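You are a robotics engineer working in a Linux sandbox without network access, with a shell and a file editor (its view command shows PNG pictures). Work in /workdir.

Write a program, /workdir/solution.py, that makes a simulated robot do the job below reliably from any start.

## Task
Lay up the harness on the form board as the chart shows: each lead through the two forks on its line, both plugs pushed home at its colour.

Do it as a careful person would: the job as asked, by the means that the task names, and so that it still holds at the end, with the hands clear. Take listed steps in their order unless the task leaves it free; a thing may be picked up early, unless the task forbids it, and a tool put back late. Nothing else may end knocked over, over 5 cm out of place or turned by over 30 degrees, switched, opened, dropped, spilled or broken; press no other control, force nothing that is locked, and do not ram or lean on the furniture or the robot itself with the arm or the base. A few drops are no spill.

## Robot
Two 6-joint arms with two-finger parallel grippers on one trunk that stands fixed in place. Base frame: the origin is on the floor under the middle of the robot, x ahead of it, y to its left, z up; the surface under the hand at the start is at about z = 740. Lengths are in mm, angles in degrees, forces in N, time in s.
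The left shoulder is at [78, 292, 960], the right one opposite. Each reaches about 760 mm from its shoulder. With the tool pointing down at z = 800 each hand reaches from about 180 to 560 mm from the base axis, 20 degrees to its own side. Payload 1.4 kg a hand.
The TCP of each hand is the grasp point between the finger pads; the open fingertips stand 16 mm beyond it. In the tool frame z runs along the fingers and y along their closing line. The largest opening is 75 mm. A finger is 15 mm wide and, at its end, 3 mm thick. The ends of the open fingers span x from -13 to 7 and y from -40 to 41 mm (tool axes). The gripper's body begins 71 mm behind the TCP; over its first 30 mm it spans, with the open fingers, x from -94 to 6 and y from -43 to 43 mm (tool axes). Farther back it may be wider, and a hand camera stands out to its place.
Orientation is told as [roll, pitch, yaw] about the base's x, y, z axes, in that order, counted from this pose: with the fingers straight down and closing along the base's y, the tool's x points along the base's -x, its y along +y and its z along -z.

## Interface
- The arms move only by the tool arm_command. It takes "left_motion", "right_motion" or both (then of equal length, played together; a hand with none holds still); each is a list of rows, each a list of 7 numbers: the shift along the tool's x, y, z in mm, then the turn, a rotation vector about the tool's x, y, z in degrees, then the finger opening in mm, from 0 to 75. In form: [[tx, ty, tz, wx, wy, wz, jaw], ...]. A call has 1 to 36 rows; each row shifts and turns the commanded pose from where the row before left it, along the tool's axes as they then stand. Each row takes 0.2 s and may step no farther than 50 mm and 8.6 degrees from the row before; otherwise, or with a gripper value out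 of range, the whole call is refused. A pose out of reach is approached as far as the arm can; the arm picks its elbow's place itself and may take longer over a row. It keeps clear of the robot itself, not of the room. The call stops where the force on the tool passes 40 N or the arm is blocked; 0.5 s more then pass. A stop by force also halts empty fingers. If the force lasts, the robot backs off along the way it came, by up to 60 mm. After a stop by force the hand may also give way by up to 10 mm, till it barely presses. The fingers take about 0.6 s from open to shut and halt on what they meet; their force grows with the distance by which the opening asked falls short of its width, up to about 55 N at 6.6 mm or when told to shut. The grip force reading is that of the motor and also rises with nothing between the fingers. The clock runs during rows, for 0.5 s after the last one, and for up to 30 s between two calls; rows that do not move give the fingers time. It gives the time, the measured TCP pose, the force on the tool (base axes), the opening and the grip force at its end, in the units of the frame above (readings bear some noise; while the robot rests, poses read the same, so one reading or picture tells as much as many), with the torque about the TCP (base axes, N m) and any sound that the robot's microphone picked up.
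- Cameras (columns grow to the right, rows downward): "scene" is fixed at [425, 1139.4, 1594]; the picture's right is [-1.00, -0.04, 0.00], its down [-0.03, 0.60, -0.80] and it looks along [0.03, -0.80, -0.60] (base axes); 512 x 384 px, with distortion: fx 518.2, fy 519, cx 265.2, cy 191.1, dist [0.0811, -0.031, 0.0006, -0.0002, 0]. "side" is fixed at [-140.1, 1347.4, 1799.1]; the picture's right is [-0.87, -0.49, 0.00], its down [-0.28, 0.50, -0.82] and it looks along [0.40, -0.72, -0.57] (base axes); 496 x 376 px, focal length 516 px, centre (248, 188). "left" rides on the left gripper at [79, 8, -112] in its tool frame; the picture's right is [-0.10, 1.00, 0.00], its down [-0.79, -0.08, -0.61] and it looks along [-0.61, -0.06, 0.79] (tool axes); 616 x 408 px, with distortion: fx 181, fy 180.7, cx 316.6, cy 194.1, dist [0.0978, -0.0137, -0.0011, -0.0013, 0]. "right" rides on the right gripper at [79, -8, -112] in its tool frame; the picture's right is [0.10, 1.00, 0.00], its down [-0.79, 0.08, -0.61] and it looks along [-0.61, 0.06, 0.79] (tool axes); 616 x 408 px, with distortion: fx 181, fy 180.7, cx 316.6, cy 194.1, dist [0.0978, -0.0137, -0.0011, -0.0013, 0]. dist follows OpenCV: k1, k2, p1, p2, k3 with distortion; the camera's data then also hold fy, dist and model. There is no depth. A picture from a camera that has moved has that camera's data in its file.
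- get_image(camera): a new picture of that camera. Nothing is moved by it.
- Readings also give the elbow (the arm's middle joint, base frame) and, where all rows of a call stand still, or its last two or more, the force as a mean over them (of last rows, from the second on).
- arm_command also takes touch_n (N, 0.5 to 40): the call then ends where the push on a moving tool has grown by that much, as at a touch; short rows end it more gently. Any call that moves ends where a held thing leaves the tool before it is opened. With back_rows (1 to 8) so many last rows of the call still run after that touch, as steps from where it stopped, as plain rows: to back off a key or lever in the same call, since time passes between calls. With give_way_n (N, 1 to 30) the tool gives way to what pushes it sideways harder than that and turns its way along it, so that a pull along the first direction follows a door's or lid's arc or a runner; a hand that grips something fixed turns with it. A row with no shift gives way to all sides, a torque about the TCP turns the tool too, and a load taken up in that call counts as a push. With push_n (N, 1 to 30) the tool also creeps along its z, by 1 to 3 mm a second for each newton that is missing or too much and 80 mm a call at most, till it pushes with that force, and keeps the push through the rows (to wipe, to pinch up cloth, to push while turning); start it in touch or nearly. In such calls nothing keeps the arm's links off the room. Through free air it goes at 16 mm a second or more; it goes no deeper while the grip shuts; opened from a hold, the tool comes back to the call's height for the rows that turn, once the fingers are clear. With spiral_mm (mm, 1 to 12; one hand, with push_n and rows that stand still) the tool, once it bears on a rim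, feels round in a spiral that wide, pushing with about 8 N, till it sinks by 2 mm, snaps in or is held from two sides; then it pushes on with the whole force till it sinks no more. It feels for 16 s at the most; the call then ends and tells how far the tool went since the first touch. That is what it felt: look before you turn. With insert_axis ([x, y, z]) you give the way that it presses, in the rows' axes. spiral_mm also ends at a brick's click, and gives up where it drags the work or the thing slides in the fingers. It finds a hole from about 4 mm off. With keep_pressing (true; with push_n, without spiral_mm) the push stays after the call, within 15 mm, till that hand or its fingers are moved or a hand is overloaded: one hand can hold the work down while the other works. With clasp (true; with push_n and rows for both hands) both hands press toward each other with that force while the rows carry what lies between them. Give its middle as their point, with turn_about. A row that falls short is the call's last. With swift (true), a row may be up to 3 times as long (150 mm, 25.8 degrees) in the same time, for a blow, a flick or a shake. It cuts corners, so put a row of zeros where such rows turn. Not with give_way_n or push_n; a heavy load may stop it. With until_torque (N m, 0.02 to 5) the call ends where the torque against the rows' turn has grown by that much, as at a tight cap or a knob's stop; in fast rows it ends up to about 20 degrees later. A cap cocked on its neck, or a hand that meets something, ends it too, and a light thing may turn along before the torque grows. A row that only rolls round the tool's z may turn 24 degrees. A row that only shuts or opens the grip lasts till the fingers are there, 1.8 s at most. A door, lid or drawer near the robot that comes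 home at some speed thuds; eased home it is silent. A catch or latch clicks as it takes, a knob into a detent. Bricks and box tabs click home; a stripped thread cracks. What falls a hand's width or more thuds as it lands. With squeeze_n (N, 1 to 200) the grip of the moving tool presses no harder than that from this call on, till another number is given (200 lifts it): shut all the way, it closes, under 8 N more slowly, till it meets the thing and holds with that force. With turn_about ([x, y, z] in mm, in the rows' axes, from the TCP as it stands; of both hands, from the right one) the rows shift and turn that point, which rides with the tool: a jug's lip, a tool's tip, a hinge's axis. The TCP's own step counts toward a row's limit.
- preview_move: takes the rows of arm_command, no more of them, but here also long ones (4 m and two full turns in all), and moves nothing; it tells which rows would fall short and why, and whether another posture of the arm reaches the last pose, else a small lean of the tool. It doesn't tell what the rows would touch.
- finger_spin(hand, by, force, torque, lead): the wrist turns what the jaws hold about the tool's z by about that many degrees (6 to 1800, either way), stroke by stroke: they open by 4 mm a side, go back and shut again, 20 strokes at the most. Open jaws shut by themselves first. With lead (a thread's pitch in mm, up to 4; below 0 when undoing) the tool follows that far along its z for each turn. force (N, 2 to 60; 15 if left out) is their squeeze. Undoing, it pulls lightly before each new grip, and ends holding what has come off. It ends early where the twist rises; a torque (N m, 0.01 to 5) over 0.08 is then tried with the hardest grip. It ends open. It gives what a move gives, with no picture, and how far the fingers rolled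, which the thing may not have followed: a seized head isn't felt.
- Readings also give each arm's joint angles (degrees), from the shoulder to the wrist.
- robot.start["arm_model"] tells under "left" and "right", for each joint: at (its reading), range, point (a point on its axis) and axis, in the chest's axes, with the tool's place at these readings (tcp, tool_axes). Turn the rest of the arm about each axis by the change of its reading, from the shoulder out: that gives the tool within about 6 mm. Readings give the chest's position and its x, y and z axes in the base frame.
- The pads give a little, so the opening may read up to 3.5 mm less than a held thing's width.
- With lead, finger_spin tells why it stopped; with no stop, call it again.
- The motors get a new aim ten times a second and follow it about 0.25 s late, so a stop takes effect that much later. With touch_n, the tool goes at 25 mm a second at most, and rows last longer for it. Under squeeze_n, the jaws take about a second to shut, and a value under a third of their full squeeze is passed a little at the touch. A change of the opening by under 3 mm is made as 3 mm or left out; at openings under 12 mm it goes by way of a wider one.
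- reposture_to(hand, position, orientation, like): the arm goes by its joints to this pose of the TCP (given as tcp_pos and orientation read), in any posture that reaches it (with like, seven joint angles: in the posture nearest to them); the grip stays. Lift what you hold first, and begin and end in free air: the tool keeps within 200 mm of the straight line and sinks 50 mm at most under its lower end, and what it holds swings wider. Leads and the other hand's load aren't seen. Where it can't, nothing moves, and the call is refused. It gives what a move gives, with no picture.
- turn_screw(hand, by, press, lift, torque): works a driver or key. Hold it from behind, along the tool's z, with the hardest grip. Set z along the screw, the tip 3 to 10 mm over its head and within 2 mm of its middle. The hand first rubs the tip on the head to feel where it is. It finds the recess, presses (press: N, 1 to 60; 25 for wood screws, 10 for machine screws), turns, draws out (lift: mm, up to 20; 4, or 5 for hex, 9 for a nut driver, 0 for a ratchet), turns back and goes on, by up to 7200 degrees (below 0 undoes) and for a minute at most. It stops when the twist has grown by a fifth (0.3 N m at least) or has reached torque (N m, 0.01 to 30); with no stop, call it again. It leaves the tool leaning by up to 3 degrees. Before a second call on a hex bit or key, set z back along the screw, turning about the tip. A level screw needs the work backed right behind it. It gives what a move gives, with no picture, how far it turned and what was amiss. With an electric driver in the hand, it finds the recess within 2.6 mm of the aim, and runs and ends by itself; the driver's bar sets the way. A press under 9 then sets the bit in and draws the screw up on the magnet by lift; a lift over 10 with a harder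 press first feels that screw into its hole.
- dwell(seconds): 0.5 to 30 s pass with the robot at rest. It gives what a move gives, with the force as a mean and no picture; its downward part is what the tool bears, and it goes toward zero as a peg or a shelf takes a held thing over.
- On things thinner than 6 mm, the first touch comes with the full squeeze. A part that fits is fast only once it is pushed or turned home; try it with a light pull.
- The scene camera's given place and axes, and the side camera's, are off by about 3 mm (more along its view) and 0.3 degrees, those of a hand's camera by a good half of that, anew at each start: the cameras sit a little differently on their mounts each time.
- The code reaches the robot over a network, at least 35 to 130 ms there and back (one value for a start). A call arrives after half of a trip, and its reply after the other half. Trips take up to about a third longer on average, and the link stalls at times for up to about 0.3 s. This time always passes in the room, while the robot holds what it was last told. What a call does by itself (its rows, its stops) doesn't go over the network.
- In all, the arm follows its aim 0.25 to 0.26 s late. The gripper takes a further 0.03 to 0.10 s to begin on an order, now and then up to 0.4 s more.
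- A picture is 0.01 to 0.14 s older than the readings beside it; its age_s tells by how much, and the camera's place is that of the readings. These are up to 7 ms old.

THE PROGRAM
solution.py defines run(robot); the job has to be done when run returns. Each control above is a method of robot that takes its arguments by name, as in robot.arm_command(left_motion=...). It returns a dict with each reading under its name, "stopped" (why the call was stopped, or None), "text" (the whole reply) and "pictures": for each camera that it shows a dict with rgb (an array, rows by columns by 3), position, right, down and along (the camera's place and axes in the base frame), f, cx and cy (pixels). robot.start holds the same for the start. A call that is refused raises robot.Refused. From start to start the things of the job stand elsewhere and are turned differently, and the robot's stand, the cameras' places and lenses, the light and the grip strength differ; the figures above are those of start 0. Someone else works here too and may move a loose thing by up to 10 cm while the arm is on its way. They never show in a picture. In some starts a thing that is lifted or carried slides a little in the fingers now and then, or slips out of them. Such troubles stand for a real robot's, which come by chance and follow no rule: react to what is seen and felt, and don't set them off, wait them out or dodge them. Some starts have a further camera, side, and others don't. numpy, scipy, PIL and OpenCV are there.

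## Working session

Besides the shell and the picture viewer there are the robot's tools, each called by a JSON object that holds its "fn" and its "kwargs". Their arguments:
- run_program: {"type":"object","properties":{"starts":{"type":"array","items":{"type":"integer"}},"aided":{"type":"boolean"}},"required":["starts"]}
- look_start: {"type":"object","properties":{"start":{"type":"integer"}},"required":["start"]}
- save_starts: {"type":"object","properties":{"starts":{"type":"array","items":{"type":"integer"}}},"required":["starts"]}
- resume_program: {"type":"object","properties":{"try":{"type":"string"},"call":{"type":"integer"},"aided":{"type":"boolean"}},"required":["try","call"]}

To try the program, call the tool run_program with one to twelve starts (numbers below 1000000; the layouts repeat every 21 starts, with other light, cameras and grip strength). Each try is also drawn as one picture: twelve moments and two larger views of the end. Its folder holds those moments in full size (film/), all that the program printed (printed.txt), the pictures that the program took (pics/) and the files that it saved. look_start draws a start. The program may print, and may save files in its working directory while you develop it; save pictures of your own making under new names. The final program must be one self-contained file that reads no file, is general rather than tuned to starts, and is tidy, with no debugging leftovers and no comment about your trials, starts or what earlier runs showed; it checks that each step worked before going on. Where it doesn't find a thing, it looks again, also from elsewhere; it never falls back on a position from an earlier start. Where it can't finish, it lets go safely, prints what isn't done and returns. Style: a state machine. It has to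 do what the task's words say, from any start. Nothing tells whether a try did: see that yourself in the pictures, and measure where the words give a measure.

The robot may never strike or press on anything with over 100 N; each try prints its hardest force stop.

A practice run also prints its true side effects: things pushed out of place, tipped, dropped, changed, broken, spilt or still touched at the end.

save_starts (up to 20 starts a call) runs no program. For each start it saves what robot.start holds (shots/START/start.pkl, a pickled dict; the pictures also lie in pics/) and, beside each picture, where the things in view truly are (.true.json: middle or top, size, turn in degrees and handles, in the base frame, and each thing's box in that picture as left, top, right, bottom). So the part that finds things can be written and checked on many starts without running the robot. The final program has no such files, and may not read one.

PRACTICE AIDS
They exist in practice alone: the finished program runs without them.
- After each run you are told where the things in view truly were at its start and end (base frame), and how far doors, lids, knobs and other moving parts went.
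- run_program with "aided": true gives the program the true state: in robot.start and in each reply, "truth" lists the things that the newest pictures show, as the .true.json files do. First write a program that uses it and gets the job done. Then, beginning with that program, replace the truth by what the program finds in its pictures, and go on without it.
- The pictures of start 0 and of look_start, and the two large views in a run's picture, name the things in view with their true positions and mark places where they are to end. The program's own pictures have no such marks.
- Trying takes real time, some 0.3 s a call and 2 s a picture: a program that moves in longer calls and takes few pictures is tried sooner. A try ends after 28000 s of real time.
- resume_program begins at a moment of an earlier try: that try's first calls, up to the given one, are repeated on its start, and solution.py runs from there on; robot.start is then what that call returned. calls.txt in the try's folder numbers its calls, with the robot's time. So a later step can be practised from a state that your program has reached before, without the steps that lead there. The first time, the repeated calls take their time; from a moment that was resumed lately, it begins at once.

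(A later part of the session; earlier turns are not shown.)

```bash
cd /workdir && for f in dev/mk.sh dev/trace.py dev/pre.py dev/e11.py dev/e12.py dev/press.py dev/jl.py dev/grips.py dev/lib.py dev/tr.py dev/mont.py; do echo "#### $f"; cat $f; done
```

```text
#### dev/mk.sh
#!/bin/bash
cd /workdir; cat src/[a-z]*.py dev/trace.py "$@" > solution.py; python3 -m py_compile solution.py
#### dev/trace.py
import pickle,time
np.set_printoptions(precision=1,suppress=True,linewidth=200)
SPY=None
class Spy:
    def __init__(s,robot):
        global SPY; SPY=s
        s.robot=robot; s.start=robot.start; s.Refused=robot.Refused; s.log=[]; s.truth=robot.start.get('truth'); s.n=0; s.t0=time.time(); s.ev=[]; s.lines=[]
    def __getattr__(s,name):
        f=getattr(s.robot,name)
        def g(**kw):
            r=f(**kw); s.n+=1
            if r.get('truth'): s.truth=r['truth']
            s.log.append((name,kw,{k:v for k,v in r.items() if k!='pictures'}))
            if name!='get_image' and name!='preview_move':
                ex=[l for l in r['text'].split('\n') if l.split(':')[0] not in r and 'joints allow' not in l]
                if r['stopped'] or ex or 'sound' in r: say('   #',s.n,r['stopped'],[x[:150] for x in ex],r.get('sound'))
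            return r
        return g
    def dump(s): open('trace.txt','w').write('\n'.join(s.lines)+'\n'); pickle.dump(s.log,open('log.pkl','wb')); pickle.dump(s.ev,open('ev.pkl','wb')); print('real',round(time.time()-s.t0))
    def plug(s,col,near):
        if not s.truth: return None
        T=s.truth['things'] if isinstance(s.truth,dict) else s.truth
        T=[t for t in T if t['name']==col+' plug']
        return min(T,key=lambda t:norm(np.array(t['centre'])-near)) if T else None
def tplug(t):
    R=turn(t['yaw']*Z); return pose(np.array(t['centre'])+[0,0,.5]-2*R[:,1],R)
R0=np.array([[0,1,0],[1,0,0],[0,0,-1.]])
def rt(G): return f"{np.degrees(np.arctan2(G[0,2],-G[2,2])):.0f}/{np.degrees(np.arcsin(G[1,2])):.0f}"
def trace(tag,e,*a):
    name=e.colour[0]+'AB'[e.index] if hasattr(e,'index') else ''
    if tag=='settle': SPY.lines.append(f'{SPY.n} ~ {a[0]}'); return
    if a and isinstance(a[0],View):
        v,p,s=a[:3]; t=SPY.plug(e.colour,p[:3,3]); H=inv(v.tool)@p
        SPY.ev.append((SPY.n,tag,e.colour,e.index,v.camera,v.tool,p,s,t,e.rig.board))
        d=''
        if t: d=f"err {apply(p,[0,2,0])-t['centre']} y{(np.degrees(np.arctan2(-p[0,1],p[1,1]))-t['yaw']+180)%360-180:.0f} p{180-np.degrees(np.arccos(p[2,1]))-t['tilt']:.0f}"
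        if t and tag=='nose':
            ax=turn(t['yaw']*Z)@turn((t['tilt']-90)*X)@Y; d+=f" TRUE {apply(inv(e.socket),t['centre']+24*ax)-14*Y} p{t['tilt']-90}"
        h=f"boot {apply(H,BOOT)} {turn_of(H[:3,:3]@R0)} w {e.arm.width}" if tag in('shut','hold') else ''
        say(SPY.n,tag,name,v.counts,f'{s:.2f}',h,d,*[round(float(x),1) if isinstance(x,float) else x for x in a[3:]])
    else: say(SPY.n,tag,name,*a)
def say(*a): SPY.lines.append(' '.join(map(str,a)))
def note(*a): say(*a); print(*a)
#### dev/pre.py


def setup(robot):
    robot=Spy(robot); rig=Rig(robot)
    Bs=[find_board(View(robot.start['pictures'][c])) for c in ('scene','side') if c in robot.start['pictures']]
    rig.board=pose([530,50*round(np.mean([b[0][1,3] for b in Bs if b])/50),752])
    T=robot.truth['things'] if isinstance(robot.truth,dict) else robot.truth
    def end(col,i):
        e=End(rig,col,i); e.lying=sorted([tplug(t) for t in T if t['name']==col+' plug'],key=lambda p:-p[1,3])[i]; return e
    return robot,rig,end
def park(rig,a): rig.travel(a,pose(np.array([400,0,930])+300*a.outward,turn(-a.outward[1]*90*Z)@DOWN))
def take(e):
    rig=e.rig
    for k in range(3):
        if e.lying is None: return False
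        f=plan_grip(e.arm,rig.board,e.lying,e.stops); g=f or plan_grip(e.arm,rig.board,e.lying)
        if not g: note('no grip',e.colour,e.index); return False
        ok=e.pick(g[1],bool(f)); note(SPY.n,'pick',e.colour,e.index,bool(f),rt(g[1]),ok)
        if ok: return True
#### dev/e11.py


def run(robot):
    robot=Spy(robot); rig=Rig(robot)
    Bs=[find_board(View(robot.start['pictures'][c])) for c in ('scene','side') if c in robot.start['pictures']]
    rig.board=pose([530,50*round(np.mean([b[0][1,3] for b in Bs if b])/50),752]); b=rig.board[:3,3]
    T=robot.truth['things'] if isinstance(robot.truth,dict) else robot.truth
    def park(a): rig.travel(a,pose(np.array([400,0,930])+300*a.outward,turn(-a.outward[1]*90*Z)@DOWN))
    try:
      for a in rig.arms: rig.look(a)
      for a in rig.arms: park(a); rig.look(a)
      for col in COLOURS:
        ends=[End(rig,col,i) for i in (0,1)]
        P=sorted([tplug(t) for t in T if t['name']==col+' plug'],key=lambda p:-p[1,3])
        for e,p in zip(ends,P): e.lying=p
        def take(e):
            for k in range(3):
                if e.lying is None: return False
                f=plan_grip(e.arm,rig.board,e.lying,e.stops); g=f or plan_grip(e.arm,rig.board,e.lying)
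                if not g: note('no grip',col,e.index); return False
                ok=e.pick(g[1],bool(f)); note(robot.n,'pick',col,e.index,bool(f),rt(g[1]),ok)
                if ok: return True
        if not all(take(e) for e in ends[::-1]):
            for e in ends:
                if e.state==HELD: e.let_go()
                park(e.arm)
            continue
        A,B=ends
        def both(f): return {e.arm:e.eased(f(e)) for e in ends}
        def lift(): rig.move({e.arm:shifted(e.arm.tool,30*Z) for e in ends},both(lambda e:shifted(e.plug,140*Z)),stride=20)
        lift()
        if not (A.final and B.final):
            L=LEAD_LENGTH[col]-20
            spot={e:facing([b[0]-145,0,749]+L/2*e.arm.outward,e.arm.outward) for e in ends}
            rig.move(both(lambda e:shifted(spot[e],140*Z)),stride=25)
            for e in ends: e.check_hold()
            rig.move({e.arm:e.eased(shifted(spot[e],15*Z),25) for e in ends},stride=20)
            for e in ends:
                if not e.final:
                    rig.move({e.arm:e.eased(spot[e],25)},stride=6); e.let_go(); e.state,e.lying=LOOSE,shifted(spot[e],-1.5*Z); take(e)
            lift()
        lay={e:rig.board@laying_poses(col)[e.index] for e in ends}
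        rig.move(both(lambda e:shifted(lay[e],85*Z)),stride=25)
        for e in ends: e.check_hold()
        rig.move(both(lambda e:shifted(lay[e],75*Z)),both(lambda e:lay[e]),stride=12)
        fk=b+np.r_[FORKS[LINES[col][1]],0]; way=unit((B.socket[:3,3]-fk)*[1,1,0])
        rest=LEAD_LENGTH[col]-norm((A.socket[:3,3]-b)[:2]-FORKS[0])-146-15
        rig.move({A.arm:A.tool_for(shifted(A.before_socket(18),22*Z)),B.arm:B.eased(facing(fk+rest*way+52*Z,way))},{A.arm:A.tool_for(A.before_socket(18))},stride=10)
        for e in ends:
            if e is B:
                rig.move({B.arm:B.tool_for(shifted(B.before_socket(18),32*Z))},{B.arm:B.tool_for(B.before_socket(18))},stride=10)
            if not e.check_hold(): note('lost',col,e.index); e.let_go(); park(e.arm); continue
            for k,off in enumerate(((0,-1),(0,1),(0,-3),(0,-1))):
                ok=e.insert(np.array(off))
                if ok: break
            e.let_go(); e.state=HOME; t=robot.plug(col,e.socket[:3,3])
            note(robot.n,'insert',col,e.index,k,ok,apply(inv(e.socket),t['centre'])-2*Y)
            park(e.arm)
      robot.get_image(camera='scene')
    finally: robot.dump()
#### dev/e12.py


def run(robot):
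    robot,rig,end=setup(robot)
    try:
        y=rig.board[1,3]
        e=end('red',1) if y!=0 else end('green',1)
        arm=e.arm; rig.look(arm); park(rig,arm); rig.look(arm)
        if not take(e): return
        rig.move({arm:shifted(arm.tool,120*Z)},{arm:e.tool_for(shifted(e.before_socket(18),80*Z))},{arm:e.tool_for(e.before_socket(18))},stride=20)
        way=e.socket[:3,1]
        for mode in ('spiral','sweep'):
          for off in ((0,2),(2.5,-3),(-3,0)):
            e.check_hold(); nose=apply(e.hold,NOSE_TIP); say('----',mode,off)
            off=np.array(off)+(0,0) if mode=='spiral' else np.array([off[0]/2,3])
            goal=e.tool_for(e.before_socket(3,off)); rig.move({arm:goal},stride=6); rig.settle(arm,goal,nose,1.5,2); place=e.nose_place(True)
            if mode=='spiral':
                t0=arm.time
                rig.play({arm:[arm.command]*2},push_n=9,spiral_mm=5,insert_axis=[float(x) for x in e.hold[:3,1]]); say('time',arm.time-t0); arm.command=arm.read; arm.sense*=0
                e.nose_place(False)
            else:
                ahead,press=arm.joint_step(np.r_[way,0,0,0],nose),arm.yield_to(way,nose)
                rig.shift_joints(arm,(1-place[1])*ahead,2*ahead+2.5*press); e.nose_place(False)
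                down=arm.yield_to(-Z,nose)
                for k in range(3):
                    rig.shift_joints(arm,1.3*down); p=e.nose_place(False)
                    if p[1]>3: break
                rig.shift_joints(arm,-1.3*(k+1)*down+6*press); e.nose_place(False)
            rig.move({arm:shifted(arm.tool,-14*way)},{arm:e.tool_for(e.before_socket(18))},stride=5)
    finally: robot.dump()
#### dev/press.py
import sys
exec(open('dev/lib.py').read())
np.set_printoptions(precision=1)
for d in sys.argv[1:]:
    EV=pickle.load(open(f'runs/{d}/ev.pkl','rb')); L=pickle.load(open(f'runs/{d}/log.pkl','rb')); prev=None
    for n,tag,col,i,cam,tool,p,s,t,board in EV:
        if tag!='nose' or not t: continue
        S=board@socket_poses(col)[i]
        ax=turn(t['yaw']*Z)@turn((t['tilt']-90)*X)@Y; tr=apply(inv(S),t['centre']+24*ax)-14*Y; est=apply(inv(S)@p,NOSE_TIP)-14*Y
        r=[l[2] for l in L[:n] if l[0]=='arm_command'][-1]; f=np.array(r[('left','right')[i]+'_contact_force'])@S[:3,1]
        yaw=(t['yaw']-180*i+180)%360-180
        if f<-5 and prev is not None and prev[0]==(col,i) and prev[3]>-5 and prev[1][1]<1:
            print(d[9:],n,col[0]+'AB'[i],'before',prev[1],'est-true z %.1f'%(prev[2][2]-prev[1][2]),'after',tr,'p',t['tilt']-90,'yaw',yaw,'h',np.diff(t['foot_top_z'])[0],'IN' if tr[1]>4 else 'funnel' if tr[1]>0.9 else '')
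        prev=((col,i),tr,est,f)
#### dev/jl.py
import sys
exec(open('dev/lib.py').read())
d,side,lo,hi=sys.argv[1],sys.argv[2],int(sys.argv[3]),int(sys.argv[4])
L=pickle.load(open(f'runs/{d}/log.pkl','rb'))
st=pickle.load(open(f'shots/{int(d.split("start")[1])}/start.pkl','rb'))
a=Arm(side,st)
for i,(n,kw,r) in enumerate(L[:hi]):
    if n!='arm_command': continue
    q0=a.q; c0=a.aim; p0=a.read[:3,3]; pc=a.command[:3,3]
    a.take(r)
    if side+'_motion' in kw:
        for row in kw[side+'_motion']: a.command=a.command@pose(row[:3],turn(row[3:6]))
        if r['stopped'] or 'out of reach' in r['text']: a.command=a.read
        if i+1>=lo: print(i+1,'dc',(a.aim-c0)[:5],'dq',(a.q-q0)[:5].round(1),'lag',(a.aim-a.q)[:5],'dp',(a.read[:3,3]-p0).round(1))
#### dev/grips.py
exec(open('dev/lib.py').read())
exec(open('dev/tr.py').read())
st=pickle.load(open('shots/0/start.pkl','rb'))
arms=[Arm(s,st) for s in ('left','right')]
sh=json.load(open('tmp/shifts.json'))
R0=np.array([[0,1,0],[1,0,0],[0,0,-1.]])
def rt(g):
    if not g: return '  --  '
    G=g[1]; return f"{np.degrees(np.arcsin(abs(G[0,2])/np.hypot(G[0,2],G[2,2]))):3.0f}/{np.degrees(np.arcsin(G[1,2])):3.0f}"
S={0:50,1:50,2:50,7:50,17:50,4:-50,3:-100,5:-100,15:-100,18:-100}
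for i in range(20):
    T=truth(i).values(); B=pose([530,S.get(i,0),752]); out=f'{i:2d} {S.get(i,0):4d}'
    for col in COLOURS:
        P=sorted([tplug(t) for t in T if t['name']==col+' plug'],key=lambda p:-p[1,3])
        out+=' |'+col[0]
        for k,p in enumerate(P[:2]):
            so=B@socket_poses(col)[k]
            f=plan_grip(arms[k],B,p,(so,so@pose([0,-27,0])))
            out+=' '+('F'+rt(f) if f else 'x'+rt(plan_grip(arms[k],B,p)))
    print(out)
#### dev/lib.py
import glob,pickle,json,sys
from PIL import Image
for f in sorted(glob.glob('/workdir/src/*.py')): exec(compile(open(f).read(),f,'exec'))
np.set_printoptions(precision=2,suppress=True,linewidth=190)
def load_pic(path):
    path=path.replace('.png','').replace('.json','')
    p=json.load(open(path+'.json')); p['rgb']=np.array(Image.open(path+'.png').convert('RGB')); return p
def save(img,name): Image.fromarray(img).save(name)
def crop_overlay(v,pts,centre,half=40,z=6,more=()):
    c=np.round(centre).astype(int); im=cv2.copyMakeBorder(v.raw.astype(np.uint8),200,200,200,200,cv2.BORDER_CONSTANT)
    c=np.clip(c,-100,700)
    im=cv2.resize(im[c[1]+200-half:c[1]+200+half,c[0]+200-half:c[0]+200+half],None,fx=z,fy=z,interpolation=cv2.INTER_CUBIC)
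    for P,col in ((pts,(255,0,255)),(more,(0,255,255))):
        for p in P: cv2.circle(im,tuple(int(x*16) for x in (p-c+half+.5)*z-.5),24,col,-1,cv2.LINE_AA,4)
    return im
def tile(ims,cols):
    ims=list(ims)+[np.zeros_like(ims[0])]*(-len(ims)%cols)
    return np.vstack([np.hstack(ims[k:k+cols]) for k in range(0,len(ims),cols)])
#### dev/tr.py
exec(open('dev/lib.py').read())
def truth(i):
    T={}
    for f in glob.glob(f'shots/{i}/pics/*.true.json'):
        d=json.load(open(f))
        for t in (d['things'] if isinstance(d,dict) else d):
            T[(t['name'],tuple(t.get('centre',t.get('top'))))]=t
    return T
def tplug(t):
    R=turn(t['yaw']*Z); return pose(np.array(t['centre'])+[0,0,.5]-2*R[:,1],R)
if 0:
  ch={'l':Chain([60,300,960],-1),'r':Chain([60,-300,960],1)}
  print(list(truth(0).keys()))
  import os
  sh=json.load(open('tmp/shifts.json')) if os.path.exists('tmp/shifts.json') else None
  print(sh)
#### dev/mont.py
import sys
from PIL import Image, ImageDraw
def mont(files,out,cols=2,scale=1.0,crop=None):
    ims=[]
    for f in files:
        im=Image.open(f).convert('RGB')
        if crop: im=im.crop(crop)
        im=im.resize((int(im.width*scale),int(im.height*scale)),Image.LANCZOS)
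        ImageDraw.Draw(im).text((3,3),f.split('/')[-1],fill=(255,0,255)); ims.append(im)
    w=max(i.width for i in ims);h=max(i.height for i in ims)
    W=Image.new('RGB',(w*cols,h*((len(ims)+cols-1)//cols)))
    for j,im in enumerate(ims): W.paste(im,((j%cols)*w,(j//cols)*h))
    W.save(out)
if __name__=='__main__':
    crop=None;a=sys.argv[1:]
    if a[0].startswith('crop='): crop=tuple(int(v) for v in a[0][5:].split(','));a=a[1:]
    mont(a[3:],a[0],int(a[1]),float(a[2]),crop)
```

View /workdir/start0/pics/000_scene.png

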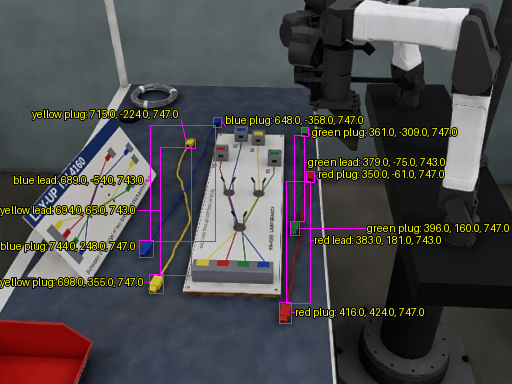

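```bash
cd /workdir && cat start0/pics/000_scene.true.json 2>/dev/null | head -c 3000; ls start0/pics; ls runs/016_start0 | head; ls runs/016_start0/pics | head -20; ls runs/016_start0/pics | wc -l
```

```text
000_left.json
000_left.png
000_right.json
000_right.png
000_scene.json
000_scene.png
000_side.json
000_side.png
calls.txt
ev.pkl
film
film.png
log.pkl
pics
printed.txt
solution.py
trace.txt
000_left.json
000_left.png
000_right.json
000_right.png
000_scene.json
000_scene.png
000_side.json
000_side.png
001_left.json
001_left.png
002_right.json
002_right.png
005_left.json
005_left.png
008_right.json
008_right.png
010_right.json
010_right.png
012_right.json
012_right.png
308
```

```bash
cd /workdir && grep -v '~' runs/016_start0/trace.txt | head -120 | cut -c1-190
```

```text
8 sight rB (165, 196) 0.76  err [-0.2 -0.4  0.5] y-0 p1
10 sight rB (158, 207) 0.79  err [-0.4 -0.4  0.4] y-1 p1
18 shut rB (147, 206) 0.77 boot [ 1.   0.1 15.1] [-33.9  -0.7  -1.2] w 7.0 err [-1.3  0.4 -0.4] y-1 p2 [0.2 0.2 2.5]
26 shut rB (147, 203) 0.77 boot [ 1.3  0.1 15.3] [-34.5  -1.1  -1.3] w 6.9 err [-0.7 -0.2 -0.2] y-2 p3 [-0.1  0.5  2.5]
35 shut rB (143, 200) 0.72 boot [ 1.5  0.2 15.2] [-34.8  -0.7  -0.3] w 6.9 err [-0.8 -0.8  0. ] y-2 p3 [-0.4  1.3  3.7]
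42 pick red 1 True -35/0 False
44 sight rB (155, 185) 0.91  err [-0.7  0.   1.1] y-1 p4
46 sight rB (149, 195) 0.87  err [-0.9 -0.   1. ] y-1 p4
54 shut rB (147, 194) 0.77 boot [ 1.5  0.2 15.6] [-34.9  -1.2  -1.4] w 6.8 err [-1.4 -0.1  0.2] y-2 p4 [-0.4 -0.6  2.4]
61 shut rB (149, 195) 0.79 boot [ 2.4  0.2 15.8] [-34.9  -2.2  -0.8] w 6.5 err [-1.6 -0.7  0.6] y-2 p4 [-0.5 -0.3  3. ]
68 shut rB (148, 195) 0.81 boot [ 1.8  0.1 14.9] [-34.4  -2.3  -1.6] w 6.8 err [-1.8 -0.5  2.3] y-2 p4 [-0.5  0.2  3.8]
74 pick red 1 True -35/0 False
76 sight rB (162, 186) 0.93  err [-1.1 -0.6  2.3] y-2 p5
78 sight rB (146, 185) 0.85  err [-1.6 -0.7  2.2] y-2 p4
87 shut rB (151, 198) 0.75 boot [ 2.   0.  14.5] [-34.8  -0.6  -0.2] w 6.8 err [-1.9 -1.2  1.4] y-2 p4 [0.4 0.1 3. ]
96 shut rB (155, 201) 0.83 boot [ 1.9  0.  15.8] [-33.7  -2.6  -2.2] w 6.5 err [-2.6 -0.3  1.8] y-3 p3 [-0.2  0.2  3.1]
104 shut rB (153, 201) 0.77 boot [ 2.2 -0.2 15.1] [-34.3  -1.1   0.8] w 6.6 err [-2.  -0.9  2.2] y-2 p4 [-1.   0.9  2.7]
109 pick red 1 True -35/0 False
113 sight gB (165, 166) 0.85  err [-0.3  0.3  0.5] y-1 p0
115 sight gB (164, 168) 0.86  err [-0.5  0.5  0.4] y-0 p-0
125 shut gB (158, 175) 0.75 boot [ 0.9 -0.  11.1] [-4.1 -0.  -0.2] w 6.8 err [-0.2  0.6  0.3] y-0 p-0 [0.1 0.7 0.8]
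125 pick green 1 True -5/0 True
127 sight gA (181, 195) 0.94  err [-0.7 -1.1  0.4] y-0 p0
129 sight gA (189, 214) 0.68  err [-0.2 -0.6  0.5] y-0 p-0
138 shut gA (184, 215) 0.66 boot [8.4 1.9 9.7] [-0.4 -0.1  0.5] w 4.3 err [-0.9 -0.4 -0.5] y-0 p-1 [ 0.1 -2.   3.9]
147 shut gA (191, 225) 0.71 boot [2.2 1.5 9.6] [-1.  -1.6 -2. ] w 6.9 err [-1.1 -0.7  0.5] y0 p-2 [ 0.  -1.5  4.7]
147 pick green 0 True 0/0 True
150 hold gA (184, 234) 0.79 boot [2.  1.8 9.5] [-1.5 -2.3 -1.5] w 6.9 err [-0.4 -0.4 -1.1] y-1 p-2
151 hold gB (192, 211) 0.80 boot [ 1.6 -0.2 11.3] [-4.3 -1.3 -0. ] w 6.8 err [ 0.3 -0.2 -0.3] y-0 p-2
154 hold gA (171, 178) 0.85 boot [2.2 1.8 9.6] [-1.7 -1.9 -1.5] w 6.8 err [-0.3 -0.5 -0.7] y-0 p-3
158 nose gA (167, 175) 0.00  err [-0.5 -0.5 -0.9] y-1 p-2 [-2.6 -4.3 -2.9] [0.  0.3 0.2] [-0.7  0.3 -1.2]
162 nose gA (167, 178) 0.00  err [ 0.1  0.3 -1.2] y-1 p-2 [-3.  -2.5 -3.1] [0.2 0.4 0.3] [ 1.6 -0.3 -1.8]
166 nose gA (168, 179) 0.00  err [-0.2 -0.3 -1.2] y-0 p-3 [-4.5 -2.1 -3.1] [0.3 0.5 0.5] [ 0.4 -0.3  0.2]
169 nose gA (166, 176) 0.00  err [ 0.2  0.2 -1.5] y0 p-2 [-1.9 -2.6 -1.4] [0.1 0.3 0.1] [1.4 0.8 0. ]
171 nose gA (171, 178) 0.00  err [-0.4 -0.4 -1.4] y-0 p-2 [-3.4 -0.2 -1.2] [ 0.6  0.7 -0.1] [  0.4 -11.   -0.5]
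177 nose gA (164, 174) 0.00  err [-0.  -0.6 -0.9] y-0 p-2 [-0.9 -5.4  1. ] [-0.3 -0.7 -0.3] [ 0.6 -0.2  0.3]
179 nose gA (168, 181) 0.00  err [-0.4  0.1  0.6] y-0 p1 [-0.3  6.3  0.8] [ 0.4 -0.6 -0.3] [-0.8 -8.9  0.6]
181 nose gA (172, 186) 0.00  err [-0.4 -0.6  0.4] y-0 p3 [-0.2 11.6  1.9] [ 1.2 -0.4 -0.4] [  0.9 -22.8  -2.2]
181 seated gA (172, 186) 0.50  err [-0.4  0.3 -1. ] y-0 p2 12.5
183 nose gA (179, 193) 0.00  err [-0.4 -0.5  0.7] y-1 p2 [-0.1 11.7  1.2] [ 1.2 -0.4 -0.8] [  1.2 -29.3  -3.2]
183 seated gA (179, 193) 0.50  err [-0.4  0.7  0. ] y-0 p1 12.9
189 nose gA (169, 181) 0.00  err [-0.5 -0.1  0.4] y1 p3 [-1.  11.   1.5] [ 2.5 -0.   1.1] [-1.6  7.3  0.9]
193 nose gA (188, 199) 0.00  err [-1.1 -0.8  0.7] y1 p4 [-1.2 10.3  2.5] [ 4.3 -0.2  0.2] [ 0.3  8.8 -0.5]
197 nose gA (186, 198) 0.00  err [-0.6 -1.4  0.6] y-0 p4 [-0.5  9.7  2.6] [ 4.8 -0.6 -0.2] [-0.5  8.8 -0.5]
201 nose gA (183, 198) 0.00  err [-0.2 -0.7  1.5] y0 p5 [-0.3  9.5  3.3] [ 4.4 -0.6  0. ] [-1.   7.4 -1.3]
203 nose gA (186, 197) 0.00  err [-0.1 -0.8  1.7] y-1 p5 [-0.3  9.3  3.6] [ 4.4 -0.7  0.4] [-1.8 -0.1 -0.5]
205 nose gA (187, 200) 0.00  err [-0.2 -1.3  1.5] y0 p5 [-0.3 10.8  3.6] [ 5.1 -0.7  0.1] [  0.1 -15.    0.3]
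205 seated gA (187, 200) 0.60  err [-0.2  0.3  0. ] y0 p0 12.5
208 insert green 0 2 True [ 0.  -0.8  1. ]
211 hold gB (157, 170) 0.76 boot [ 1.7 -0.4 11.5] [-4.7 -1.5  0.3] w 6.6 err [ 0.4 -0.1 -1. ] y0 p-2
215 nose gB (163, 174) 0.00  err [-0.2  0.3 -1.2] y0 p-2 [ 0.1 -5.5  1.8] [ 0.1 -0.2  0.3] [-0.3 -0.6 -1.1]
219 nose gB (146, 161) 0.00  err [ 0.1 -0.1 -1.2] y-0 p-2 [ 0.1 -2.1 -0.1] [ 0.2 -0.1 -0.4] [ 0.1 -1.3  0. ]
221 nose gB (153, 168) 0.00  err [ 0.4 -0.1 -1.3] y-0 p-3 [ 0.7 -0.1 -1. ] [ 0.7 -0.2 -0.3] [ 1.   9.7 -0.7]
227 nose gB (160, 174) 0.00  err [-0.   0.9 -1.7] y0 p-4 [ 2.9 -1.1 -1.6] [ 0.3 -0.3  0.3] [ 0.8  0.2 -0.2]
231 nose gB (149, 164) 0.00  err [ 0.3  0.8 -1.4] y0 p-4 [ 1.6 -2.  -0.3] [ 0.2 -0.2  0.2] [ 0.7 -0.7 -0.1]
235 nose gB (155, 168) 0.00  err [-0.4 -0.  -1.3] y0 p-4 [ 0.4 -3.2 -0.3] [-0.1  0.2  0.1] [ 0.  -0.2 -0.3]
239 nose gB (153, 167) 0.00  err [ 0.   0.4 -1.1] y0 p-4 [-0.1 -3.6  1.9] [0.  0.1 0.2] [-1.6 -1.1  0.7]
241 nose gB (156, 170) 0.00  err [ 0.1  0.2 -1.2] y0 p-4 [ 0.9 -0.4  2. ] [ 0.7 -0.4  0.1] [-0.8  9.6 -0.5]
247 nose gB (151, 165) 0.00  err [ 0.4  0.8 -0.9] y0 p-3 [ 0.5 -4.  -3.1] [-0.4  0.3  0.4] [ 0.9  0.5 -0.7]
249 nose gB (156, 167) 0.00  err [ 0.   0.5 -1.8] y-0 p-5 [ 0.7  1.3 -3.7] [ 0.3 -0.1  0.6] [-2.4  7.8 -0.7]
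251 nose gB (146, 159) 0.00  err [ 0.4  0.6 -2.4] y-0 p-8 [ 0.3  1.2 -5.7] [-0.7 -0.7  0.6] [0.4 8.4 1.8]
257 nose gB (152, 167) 0.00  err [-0.3  0.2 -2. ] y0 p-7 [-0.7 -2.4 -0.1] [-0.3  0.4  0.1] [-1.3 -1.1 -0.3]
259 nose gB (159, 171) 0.00  err [-0.1  0.1 -2.2] y0 p-8 [ 1.  -0.3 -2.1] [ 0.4 -0.2  0.3] [-1.7  8.  -1. ]
263 insert green 1 3 False [ -5.  -12.2 -13. ]
266 sight bB (191, 210) 0.93  err [-0.1 -0.3  0.5] y0 p0
268 sight bB (89, 98) 0.85  err [0.1 0.4 0.4] y-0 p1
275 shut bB (59, 59) 0.83 boot [ 1.9  0.1 13.7] [-25.5   1.4  -1.3] w 6.6 err [ 0.3  0.4 -0.6] y-1 p2 [-1.   1.5  2.4]
275 pick blue 1 True -25/0 True
277 sight bA (94, 115) 0.86  err [ 2.5 -0.6  0.5] y-0 p0
279 sight bA (29, 36) 0.78  err [ 3.7 -1.6  0.7] y-1 p-0
289 shut bA (13, 13) 0.80 boot [ 2.7  1.5 15.3] [40.7  0.1 -1.4] w 6.6 err [1.4 3.9 0.9] y-1 p-1 [-0.7  0.1  4.1]
298 shut bA (18, 20) 0.76 boot [ 2.2  1.4 15.8] [39.3 -1.7  3.6] w 6.8 err [2.2 3.8 1.3] y-2 p-1 [ 0.9 -1.1  4.5]
307 shut bA (16, 16) 0.68 boot [ 8.6  3.5 14.8] [40.   3.2  0.9] w 2.1 err [ 2.2  4.1 -0.3] y-5 p-5 [-1.5 -1.5  5.1]
314 pick blue 0 True 40/0 False
316 sight bA (73, 92) 0.81  err [ 2.8 -0.5  1.9] y1 p1
318 sight bA (25, 27) 0.79  err [ 3.5 -1.2  1.9] y-1 p-0
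328 shut bA (14, 14) 0.80 boot [ 5.6  1.6 13.9] [40.8 -0.9  2.6] w 5.8 err [1.9 2.9 1.2] y-1 p-1 [ 1.2 -0.9  3.3]
337 shut bA (12, 12) 0.76 boot [ 1.7  1.5 14.2] [40.3 -0.7  1.2] w 7.2 err [2.3 3.7 2.4] y-1 p-0 [ 1.  -1.2  2.5]
337 pick blue 0 True 40/0 True
340 hold bA (250, 290) 0.84 boot [ 1.6  2.  14.6] [42.3 -1.3  0.8] w 7.2 err [ 0.6 -0.2 -0.5] y-1 p-1
341 hold bB (116, 119) 0.83 boot [ 2.6 -0.2 14.2] [-26.1   3.    0.4] w 6.5 err [ 0.7  1.  -1. ] y-2 p3
344 hold bA (165, 193) 0.76 boot [ 1.8  1.5 14.5] [42.  -0.5  1.3] w 7.2 err [ 0.1 -0.2 -0.4] y-1 p-0
348 nose bA (151, 178) 0.00  err [ 0.2 -0.3 -0.6] y-1 p-1 [-1.7 -4.1 -2.7] [-0.3  0.3 -0.2] [-0.2  0.2 -1.9]
350 nose bA (153, 176) 0.00  err [-0.5  0.1 -0.2] y-2 p-1 [-0.6 -2.7 -1.2] [0.  0.1 0.2] [-0.8 -0.3  0.1]
352 nose bA (165, 185) 0.00  err [-0.8  0.1  0.2] y-1 p1 [-0.1  6.3  0.8] [ 1.3 -0.3  0.9] [-0.2 -8.4  1.5]
354 nose bA (169, 191) 0.00  err [-0.9 -0.4  0.1] y-0 p1 [-0.2  7.8  0.9] [ 1.9 -0.2  0.6] [  0.8 -20.9   0.2]
354 seated bA (169, 191) 0.92  err [-1.4  0.4 -0.1] y-1 p-1 8.6
356 nose bA (60, 184) 0.00  err [-3.7 13.6  0.4] y3 p4 [-4.9 25.7  2.1] [4.  0.2 2.9] [  0.5 -30.5   1.1]
356 seated bA (60, 184) 0.00  err [ 0.  13.5  0. ] y0 p0 25.7
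362 nose bA (166, 188) 0.00  err [-2.2 -0.1  1.1] y4 p4 [-3.3 11.1  3. ] [ 2.2 -0.4  2.5] [ 3.3  7.5 -1.3]
366 nose bA (173, 195) 0.00  err [-2.8 -0.1  2.3] y8 p7 [-6.  10.1  4.7] [ 3.2 -0.2  2.9] [ 2.8  9.3 -2.3]
370 nose bA (169, 193) 0.00  err [-3.  -0.4  2.1] y9 p8 [-6.2  9.7  5.5] [ 3.4 -0.4  3.1] [ 2.4  9.  -2.8]
374 nose bA (168, 194) 0.00  err [-2.8 -0.6  2.1] y8 p8 [-6.1  9.6  5.4] [ 3.2 -0.4  3.1] [ 1.6  7.7 -4. ]
376 nose bA (171, 193) 0.00  err [-3.5 -1.   2.2] y8 p9 [-6.   9.2  5.7] [ 3.7 -0.4  3.4] [-1.1 -0.2 -1.8]
378 nose bA (176, 195) 0.00  err [-2.7 -0.6  2.1] y8 p8 [-6.   9.5  5.8] [ 4.1 -0.3  3.2] [  1.3 -10.5  -2.3]
378 seated bA (176, 195) 0.88  err [ 1.2 -1.5 -2.2] y5 p4 8.7
380 nose bA (62, 184) 0.00  err [-5.5 12.   2.5] y11 p11 [-9.4 23.   7. ] [ 5.8 -0.   4.6] [  1.9 -21.9  -3.5]
380 seated bA (62, 184) 0.55  err [-0.3 11.1 -2.7] y5 p5 22.3
383 insert blue 0 1 True [ 1.  -1.8  1. ]
386 hold bB (135, 142) 0.84 boot [ 2.6 -0.1 14.1] [-25.8   1.9   0.1] w 6.3 err [ 0.1  0.5 -0.4] y-1 p2
390 nose bB (129, 135) 0.00  err [-0.  -0.2 -0.9] y-1 p2 [-0.1 -4.  -0.8] [0.1 0.  0.2] [-1.1 -1.  -0.2]
392 nose bB (142, 145) 0.00  err [ 0.  -0.1 -1.3] y-1 p1 [-0.   1.9 -0.9] [ 0.9 -0.4 -0. ] [0.5 9.3 0. ]
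394 nose bB (142, 146) 0.00  err [ 0.3  0.6 -1.2] y-1 p-0 [-0.4  6.2 -1.8] [ 0.9 -1.2  0.1] [0.2 7.8 1.9]
   # 395 stopped in row 6 (right hand): the arm was blocked; the commanded pose is now the measured one [] None
396 nose bB (140, 143) 0.00  err [ 1.4  0.4 -3.3] y1 p-5 [-1.6  6.4 -4.6] [-0.7 -1.3  0.4] [-1.2  1.   0.1]
396 seated bB (140, 143) 0.96  err [-0.1 -2.1  0.9] y1 p-4 8.9
402 nose bB (142, 146) 0.00  err [-0.5  0.4  0.8] y-4 p6 [1.8 5.4 2.6] [ 1.7 -0.5 -0.9] [ 1.1 -2.2 -2.1]
406 nose bB (142, 147) 0.00  err [-0.5  0.6 -0.2] y-4 p5 [1.9 5.2 2.5] [ 1.5 -0.4 -1.2] [ 0.8 -3.9 -2.6]
410 nose bB (142, 146) 0.00  err [-0.1 -1.5  0.8] y-3 p4 [1.6 4.2 2.3] [ 1.2 -0.4 -1.1] [ 0.1 -6.   0. ]
414 nose bB (127, 134) 0.00  err [0.4 0.9 0.2] y-2 p3 [  1.1 -10.1   1.8] [-0.9  0.1  1.1] [ 0.4  0.  -0.1]
416 nose bB (140, 146) 0.00  err [-0.5  0.8 -0.6] y-2 p4 [1.1 4.  1.5] [ 0.1 -0.3  0.8] [2.2 9.9 0.3]
418 nose bB (135, 142) 0.00  err [-0.6  1.5 -1.3] y-3 p1 [ 1.3  5.3 -0.7] [-1.1 -0.9  0.7] [1.5 9.3 0.3]
   # 419 stopped in row 6 (right hand): the arm was blocked; the commanded pose is now the measured one [] None
420 nose bB (133, 137) 0.00  err [ 1.1  1.7 -2.7] y-1 p-2 [-0.7  5.  -3.1] [-3.2 -0.8  1.4] [-0.8  0.8 -0.6]
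420 seated bB (133, 137) 0.96  err [ 0.8  0.1 -1.1] y-2 p1 6.7
426 nose bB (135, 141) 0.00  err [0.7 2.7 0. ] y-1 p2 [-0.2  3.1  0.8] [-0.7  2.4  1.2] [ 0.8 -2.  -1.4]
430 nose bB (141, 147) 0.00  err [ 0.1  2.3 -1. ] y-1 p2 [0.  2.5 0.3] [ 0.7  0.7 -0.1] [-0.2 -2.7  0.9]
434 nose bB (125, 129) 0.00  err [ 0.8  2.5 -1. ] y1 p-1 [ 1.  -6.7 -3.8] [ 0.5 -0.1  0.6] [-1.4 -0.3  0.3]
437 nose bB (127, 134) 0.00  err [ 0.5  2.7 -1.7] y-0 p-1 [-0.4 -3.9 -2.6] [ 0.2 -0.2 -0.1] [-0.8  0.2  0. ]
439 nose bB (138, 146) 0.00  err [ 0.7  2.9 -1.8] y0 p-1 [-0.5  2.9 -2.4] [ 1.  -0.1 -0.6] [2.1 8.9 0.2]
```

```bash
cd /workdir && python3 dev/press.py 016_start0 016_start3 016_start9 016_start14; cat runs/016_start0/pics/000_scene.json; python3 - <<'E'
import pickle
L=pickle.load(open('runs/016_start0/log.pkl','rb'))
print(L[100][2]['text'])
for l in L:
    if l[2].get('truth'):
        T=l[2]['truth']; 
        print(T if not isinstance(T,dict) else T.keys()); break
E
```

```text
0 171 gA before [-2.  -2.8  0.8] est-true z -2.3 after [-3.   0.2  1.3] p 3 yaw 0.0 h 18.0 
0 179 gA before [-1.  -4.8  2.8] est-true z -1.8 after [ 0.   6.2 -0.4] p -1 yaw 0.0 h 17.0 IN
0 221 gB before [ 0.  -2.2  1.8] est-true z -1.9 after [ 1.  -0.3  1.7] p 4 yaw 0.0 h 21.0 
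0 241 gB before [ 0.  -3.3  4.7] est-true z -2.8 after [ 1.  -0.3  5.1] p 5 yaw 0.0 h 20.0 
0 249 gB before [ 1.  -3.2 -0.7] est-true z -2.4 after [0.6 1.7 0.1] p 5 yaw 1.0 h 22.0 funnel
0 259 gB before [-1.  -2.4  4.9] est-true z -5.1 after [ 1.  -0.4  3.3] p 8 yaw 0.0 h 23.0 
0 352 bA before [-0.8 -2.8 -0.6] est-true z -0.6 after [0.2 6.2 0. ] p 0 yaw 2.0 h 16.0 IN
0 392 bB before [-0.4 -4.2 -0.8] est-true z 0.0 after [-0.4  1.8  0. ] p 0 yaw 1.0 h 17.0 funnel
0 416 bB before [ 0.7 -9.3  0.3] est-true z 1.4 after [-0.3  4.7  0.3] p -4 yaw 3.0 h 19.0 IN
0 439 bB before [ 0.  -1.2 -0.6] est-true z -2.0 after [ 0.4  5.8 -0.2] p 2 yaw -1.0 h 18.0 IN
0 457 bB before [ 1.6 -2.2 -0.4] est-true z -1.0 after [0.2 2.8 0.2] p -2 yaw 2.0 h 17.0 funnel
0 544 yA before [-0.4 -2.8 -0.2] est-true z -1.6 after [-2.8  0.2 -0.2] p 2 yaw 2.0 h 19.0 
0 562 yA before [-1.8 -2.8  1.8] est-true z -1.9 after [-3.4  0.2  0.3] p 3 yaw 1.0 h 20.0 
0 578 yA before [-0.6 -3.8 -0.6] est-true z -2.3 after [-1.6  0.2 -2.6] p 1 yaw -1.0 h 18.0 
0 585 yA before [-1.4 -1.8  0.8] est-true z -2.2 after [-3.4  0.2 -0.7] p 3 yaw 1.0 h 20.0 
0 598 yB before [ 1.  -5.2  1.3] est-true z -2.2 after [-1.  -0.2  3.3] p 3 yaw 0.0 h 20.0 
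0 608 yB before [ 1.  -1.2  4.3] est-true z -2.9 after [-0.6 -0.4  6.9] p 7 yaw -1.0 h 24.0 
0 615 yB before [ 2.  -4.3  2.5] est-true z -5.1 after [ 4.  -0.4 -0.1] p 7 yaw 0.0 h 23.0 
0 627 yB before [ 1.4 -2.4  4.9] est-true z -5.8 after [ 3.4 -0.5  2.8] p 9 yaw -1.0 h 27.0 
3 56 rA before [-0.4 -3.8 -0.7] est-true z -1.1 after [-3.4  0.2 -1.7] p 3 yaw 1.0 h 18.0 
3 68 rA before [ 0.  -3.8  1.8] est-true z -1.3 after [-4.   0.2 -0.7] p 3 yaw 0.0 h 18.0 
3 88 rA before [-1.  -3.8 -1.7] est-true z -1.2 after [0.  2.1 0.1] p 5 yaw 0.0 h 20.0 funnel
3 112 rA before [-0.2 -0.8 -0.7] est-true z -1.7 after [0.3 4.1 0.1] p 5 yaw -3.0 h 20.0 IN
3 126 rB before [ 1.  -5.2 -0.4] est-true z -1.6 after [0.4 2.8 0.4] p 1 yaw -1.0 h 17.0 funnel
3 164 rB before [-1.8 -2.3 -3.7] est-true z 1.4 after [-0.8 -0.3 -5.1] p -5 yaw 2.0 h 20.0 
3 174 rB before [ 0.2 -0.3 -1.7] est-true z 0.8 after [ 0.2  2.8 -0.3] p -3 yaw 2.0 h 18.0 funnel
3 273 gA before [ 0.6 -4.9  0.7] est-true z -1.8 after [0.2 4.2 0.3] p 3 yaw 2.0 h 18.0 IN
3 297 gA before [ 0.8 -2.8 -0.8] est-true z 1.3 after [0.4 6.2 0.2] p -2 yaw -1.0 h 17.0 IN
3 370 gB before [-0.4 -2.2  1.3] est-true z -2.3 after [ 2.6 -0.3  1.7] p 4 yaw 1.0 h 20.0 
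3 381 gB before [-0.4 -3.2  3.3] est-true z -1.8 after [-0.4 -0.3  3.7] p 4 yaw 1.0 h 20.0 
3 393 gB before [-0.4 -3.3  0.7] est-true z -3.6 after [ 0.6  1.7 -0.3] p 4 yaw 1.0 h 21.0 funnel
3 401 gB before [-0.4 -1.3  1.7] est-true z -2.6 after [-1.2  0.4  3.2] p 10 yaw 3.0 h 26.0 
14 50 rA before [ 0.  -4.8  0.3] est-true z -1.3 after [-2.   0.2  0.3] p 3 yaw 0.0 h 19.0 
14 58 rA before [-0.6 -4.8  3.3] est-true z -2.0 after [-1.   0.1  2.7] p 4 yaw 0.0 h 20.0 
14 68 rA before [-0.6 -4.9 -0.9] est-true z -2.6 after [-4.   0.1 -2.9] p 5 yaw 0.0 h 21.0 
14 75 rA before [ 0.  -5.9  2.1] est-true z -3.1 after [-4.   0.1 -1.5] p 6 yaw 0.0 h 21.0 
14 88 rB before [ 1.4 -4.2  1. ] est-true z -1.8 after [-0.4  1.8  0.6] p -1 yaw 1.0 h 18.0 funnel
14 103 rB before [-0.4 -2.2  0.7] est-true z 0.7 after [ 0.6 -0.2  2.2] p -2 yaw 1.0 h 19.0 
14 115 rB before [-0.4 -1.2 -2.3] est-true z 0.2 after [-0.4 -0.2 -2.3] p -3 yaw 1.0 h 20.0 
14 126 rB before [-0.4 -1.2 -1.3] est-true z -0.3 after [ 1.6 -0.2 -4.3] p -3 yaw 1.0 h 19.0 
14 177 gA before [ 0.  -4.8  0.3] est-true z -2.3 after [ 0.4  3.1 -0.3] p 4 yaw -1.0 h 19.0 funnel
14 193 gB before [ 0.  -6.2 -1. ] est-true z 0.6 after [0.4 2.8 0. ] p 0 yaw -1.0 h 16.0 funnel
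{"position": [425.0, 1139.4, 1594.0], "right": [-0.9991, -0.0432, 0.0], "down": [-0.026, 0.601, -0.7988], "along": [0.0345, -0.7981, -0.6016], "f": 518.2, "cx": 265.2, "cy": 191.1, "fy": 519.0, "dist": [0.0811, -0.031, 0.0006, -0.0002, 0], "model": "radial", "age_s": 0.079}time: 131.6
left_tcp_pos: [396.3, 298.1, 925.3]
left_orientation: [0.4, -1.4, -88.4]
left_contact_force: [0.3, -0.4, 0.3]
left_torque: [-0.04, -0.01, 0.02]
left_gripper_width: 75.0
left_grip_force: 0.1
left_joint angles: [7.1, 15.5, 0.0, 99.2, 64.8, 88.7, -81.3]
left_elbow: [150.0, 289.0, 1214.1]
right_tcp_pos: [377.9, -87.7, 757.3]
right_orientation: [-36.7, 5.7, 86.4]
right_contact_force: [-0.4, 0.0, -0.5]
right_torque: [0.03, 0.02, -0.01]
right_gripper_width: 12.4
right_grip_force: 0.4
right_joint angles: [51.1, 39.4, 0.0, 120.2, 1.1, 122.2, -42.8]
right_elbow: [178.0, -154.0, 1164.1]
right joints allow a turn about the tool's z of: [170.0, -70.0]
chest position: [-0.1, 0.1, 960.0]
chest axes: [[1.0, 0.0, 0.0], [0.0, 1.0, 0.0], [0.0, 0.0, 1.0]]
[{'name': 'red lead', 'centre': [383.0, 181.0, 743.0], 'corners': [[413.0, 402.0, 747.0], [413.0, 402.0, 747.0], [353.0, -40.0, 747.0], [353.0, -40.0, 747.0]], 'top_z': 747.0}, {'name': 'red plug', 'centre': [416.0, 424.0, 747.0], 'size': [20.0, 15.0, 48.0], 'yaw': -8.0, 'tilt': 90, 'foot_top_z': [740.0, 755.0]}, {'name': 'red plug', 'centre': [350.0, -61.0, 747.0], 'size': [20.0, 15.0, 48.0], 'yaw': 172.0, 'tilt': 90, 'foot_top_z': [740.0, 755.0]}, {'name': 'blue lead', 'centre': [689.0, -54.0, 743.0], 'corners': [[741.0, 226.0, 748.0], [741.0, 226.0, 748.0], [652.0, -336.0, 748.0], [652.0, -336.0, 748.0]], 'top_z': 748.0}, {'name': 'blue plug', 'centre': [744.0, 248.0, 747.0], 'size': [20.0, 15.0, 48.0], 'yaw': -9.0, 'tilt': 90, 'foot_top_z': [740.0, 755.0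]}, {'name': 'blue plug', 'centre': [648.0, -358.0, 747.0], 'size': [20.0, 15.0, 48.0], 'yaw': 170.0, 'tilt': 90, 'foot_top_z': [740.0, 755.0]}, {'name': 'yellow lead', 'centre': [694.0, 65.0, 743.0], 'corners': [[720.0, -203.0, 748.0], [694.0, 333.0, 747.0], [694.0, 333.0, 747.0], [720.0, -203.0, 748.0]], 'top_z': 748.0}, {'name': 'yellow plug', 'centre': [698.0, 355.0, 747.0], 'size': [20.0, 15.0, 48.0], 'yaw': -10.0, 'tilt': 90, 'foot_top_z': [740.0, 755.0]}, {'name': 'yellow plug', 'centre': [715.0, -224.0, 747.0], 'size': [20.0, 15.0, 48.0], 'yaw': 167.0, 'tilt': 90, 'foot_top_z': [740.0, 755.0]}, {'name': 'green lead', 'centre': [379.0, -75.0, 743.0], 'corners': [[394.0, 138.0, 747.0], [394.0, 138.0, 747.0], [363.0, -287.0, 747.0], [363.0, -287.0, 747.0]], 'top_z': 747.0}, {'name': 'green plug', 'centre': [396.0, 160.0, 747.0], 'size': [20.0, 15.0, 48.0], 'yaw': -4.0, 'tilt': 90, 'foot_top_z': [740.0, 755.0]}, {'name': 'green plug', 'centre': [361.0, -309.0, 747.0], 'size': [20.0, 15.0, 48.0], 'yaw': 176.0, 'tilt': 90, 'foot_top_z': [740.0, 755.0]}]
```

```bash
cd /workdir && python3 dev/mont.py tmp/m.png 2 1.0 runs/016_start0/pics/166_left.png runs/016_start0/pics/239_right.png runs/016_start0/pics/350_left.png runs/016_start0/pics/390_right.png && python3 dev/mont.py crop=220,130,420,300 tmp/m2.png 2 3.0 runs/016_start0/pics/166_left.png runs/016_start0/pics/239_right.png runs/016_start0/pics/350_left.png runs/016_start0/pics/390_right.png
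```

```text
Traceback (most recent call last):
  File "/workdir/dev/mont.py", line 17, in <module>
    mont(a[3:],a[0],int(a[1]),float(a[2]),crop)
    ~~~~^^^^^^^^^^^^^^^^^^^^^^^^^^^^^^^^^^^^^^^
  File "/workdir/dev/mont.py", line 6, in mont
    im=Image.open(f).convert('RGB')
       ~~~~~~~~~~^^^
FileNotFoundError: [Errno 2] No such file or directory: 'runs/016_start0/pics/166_left.png'
```

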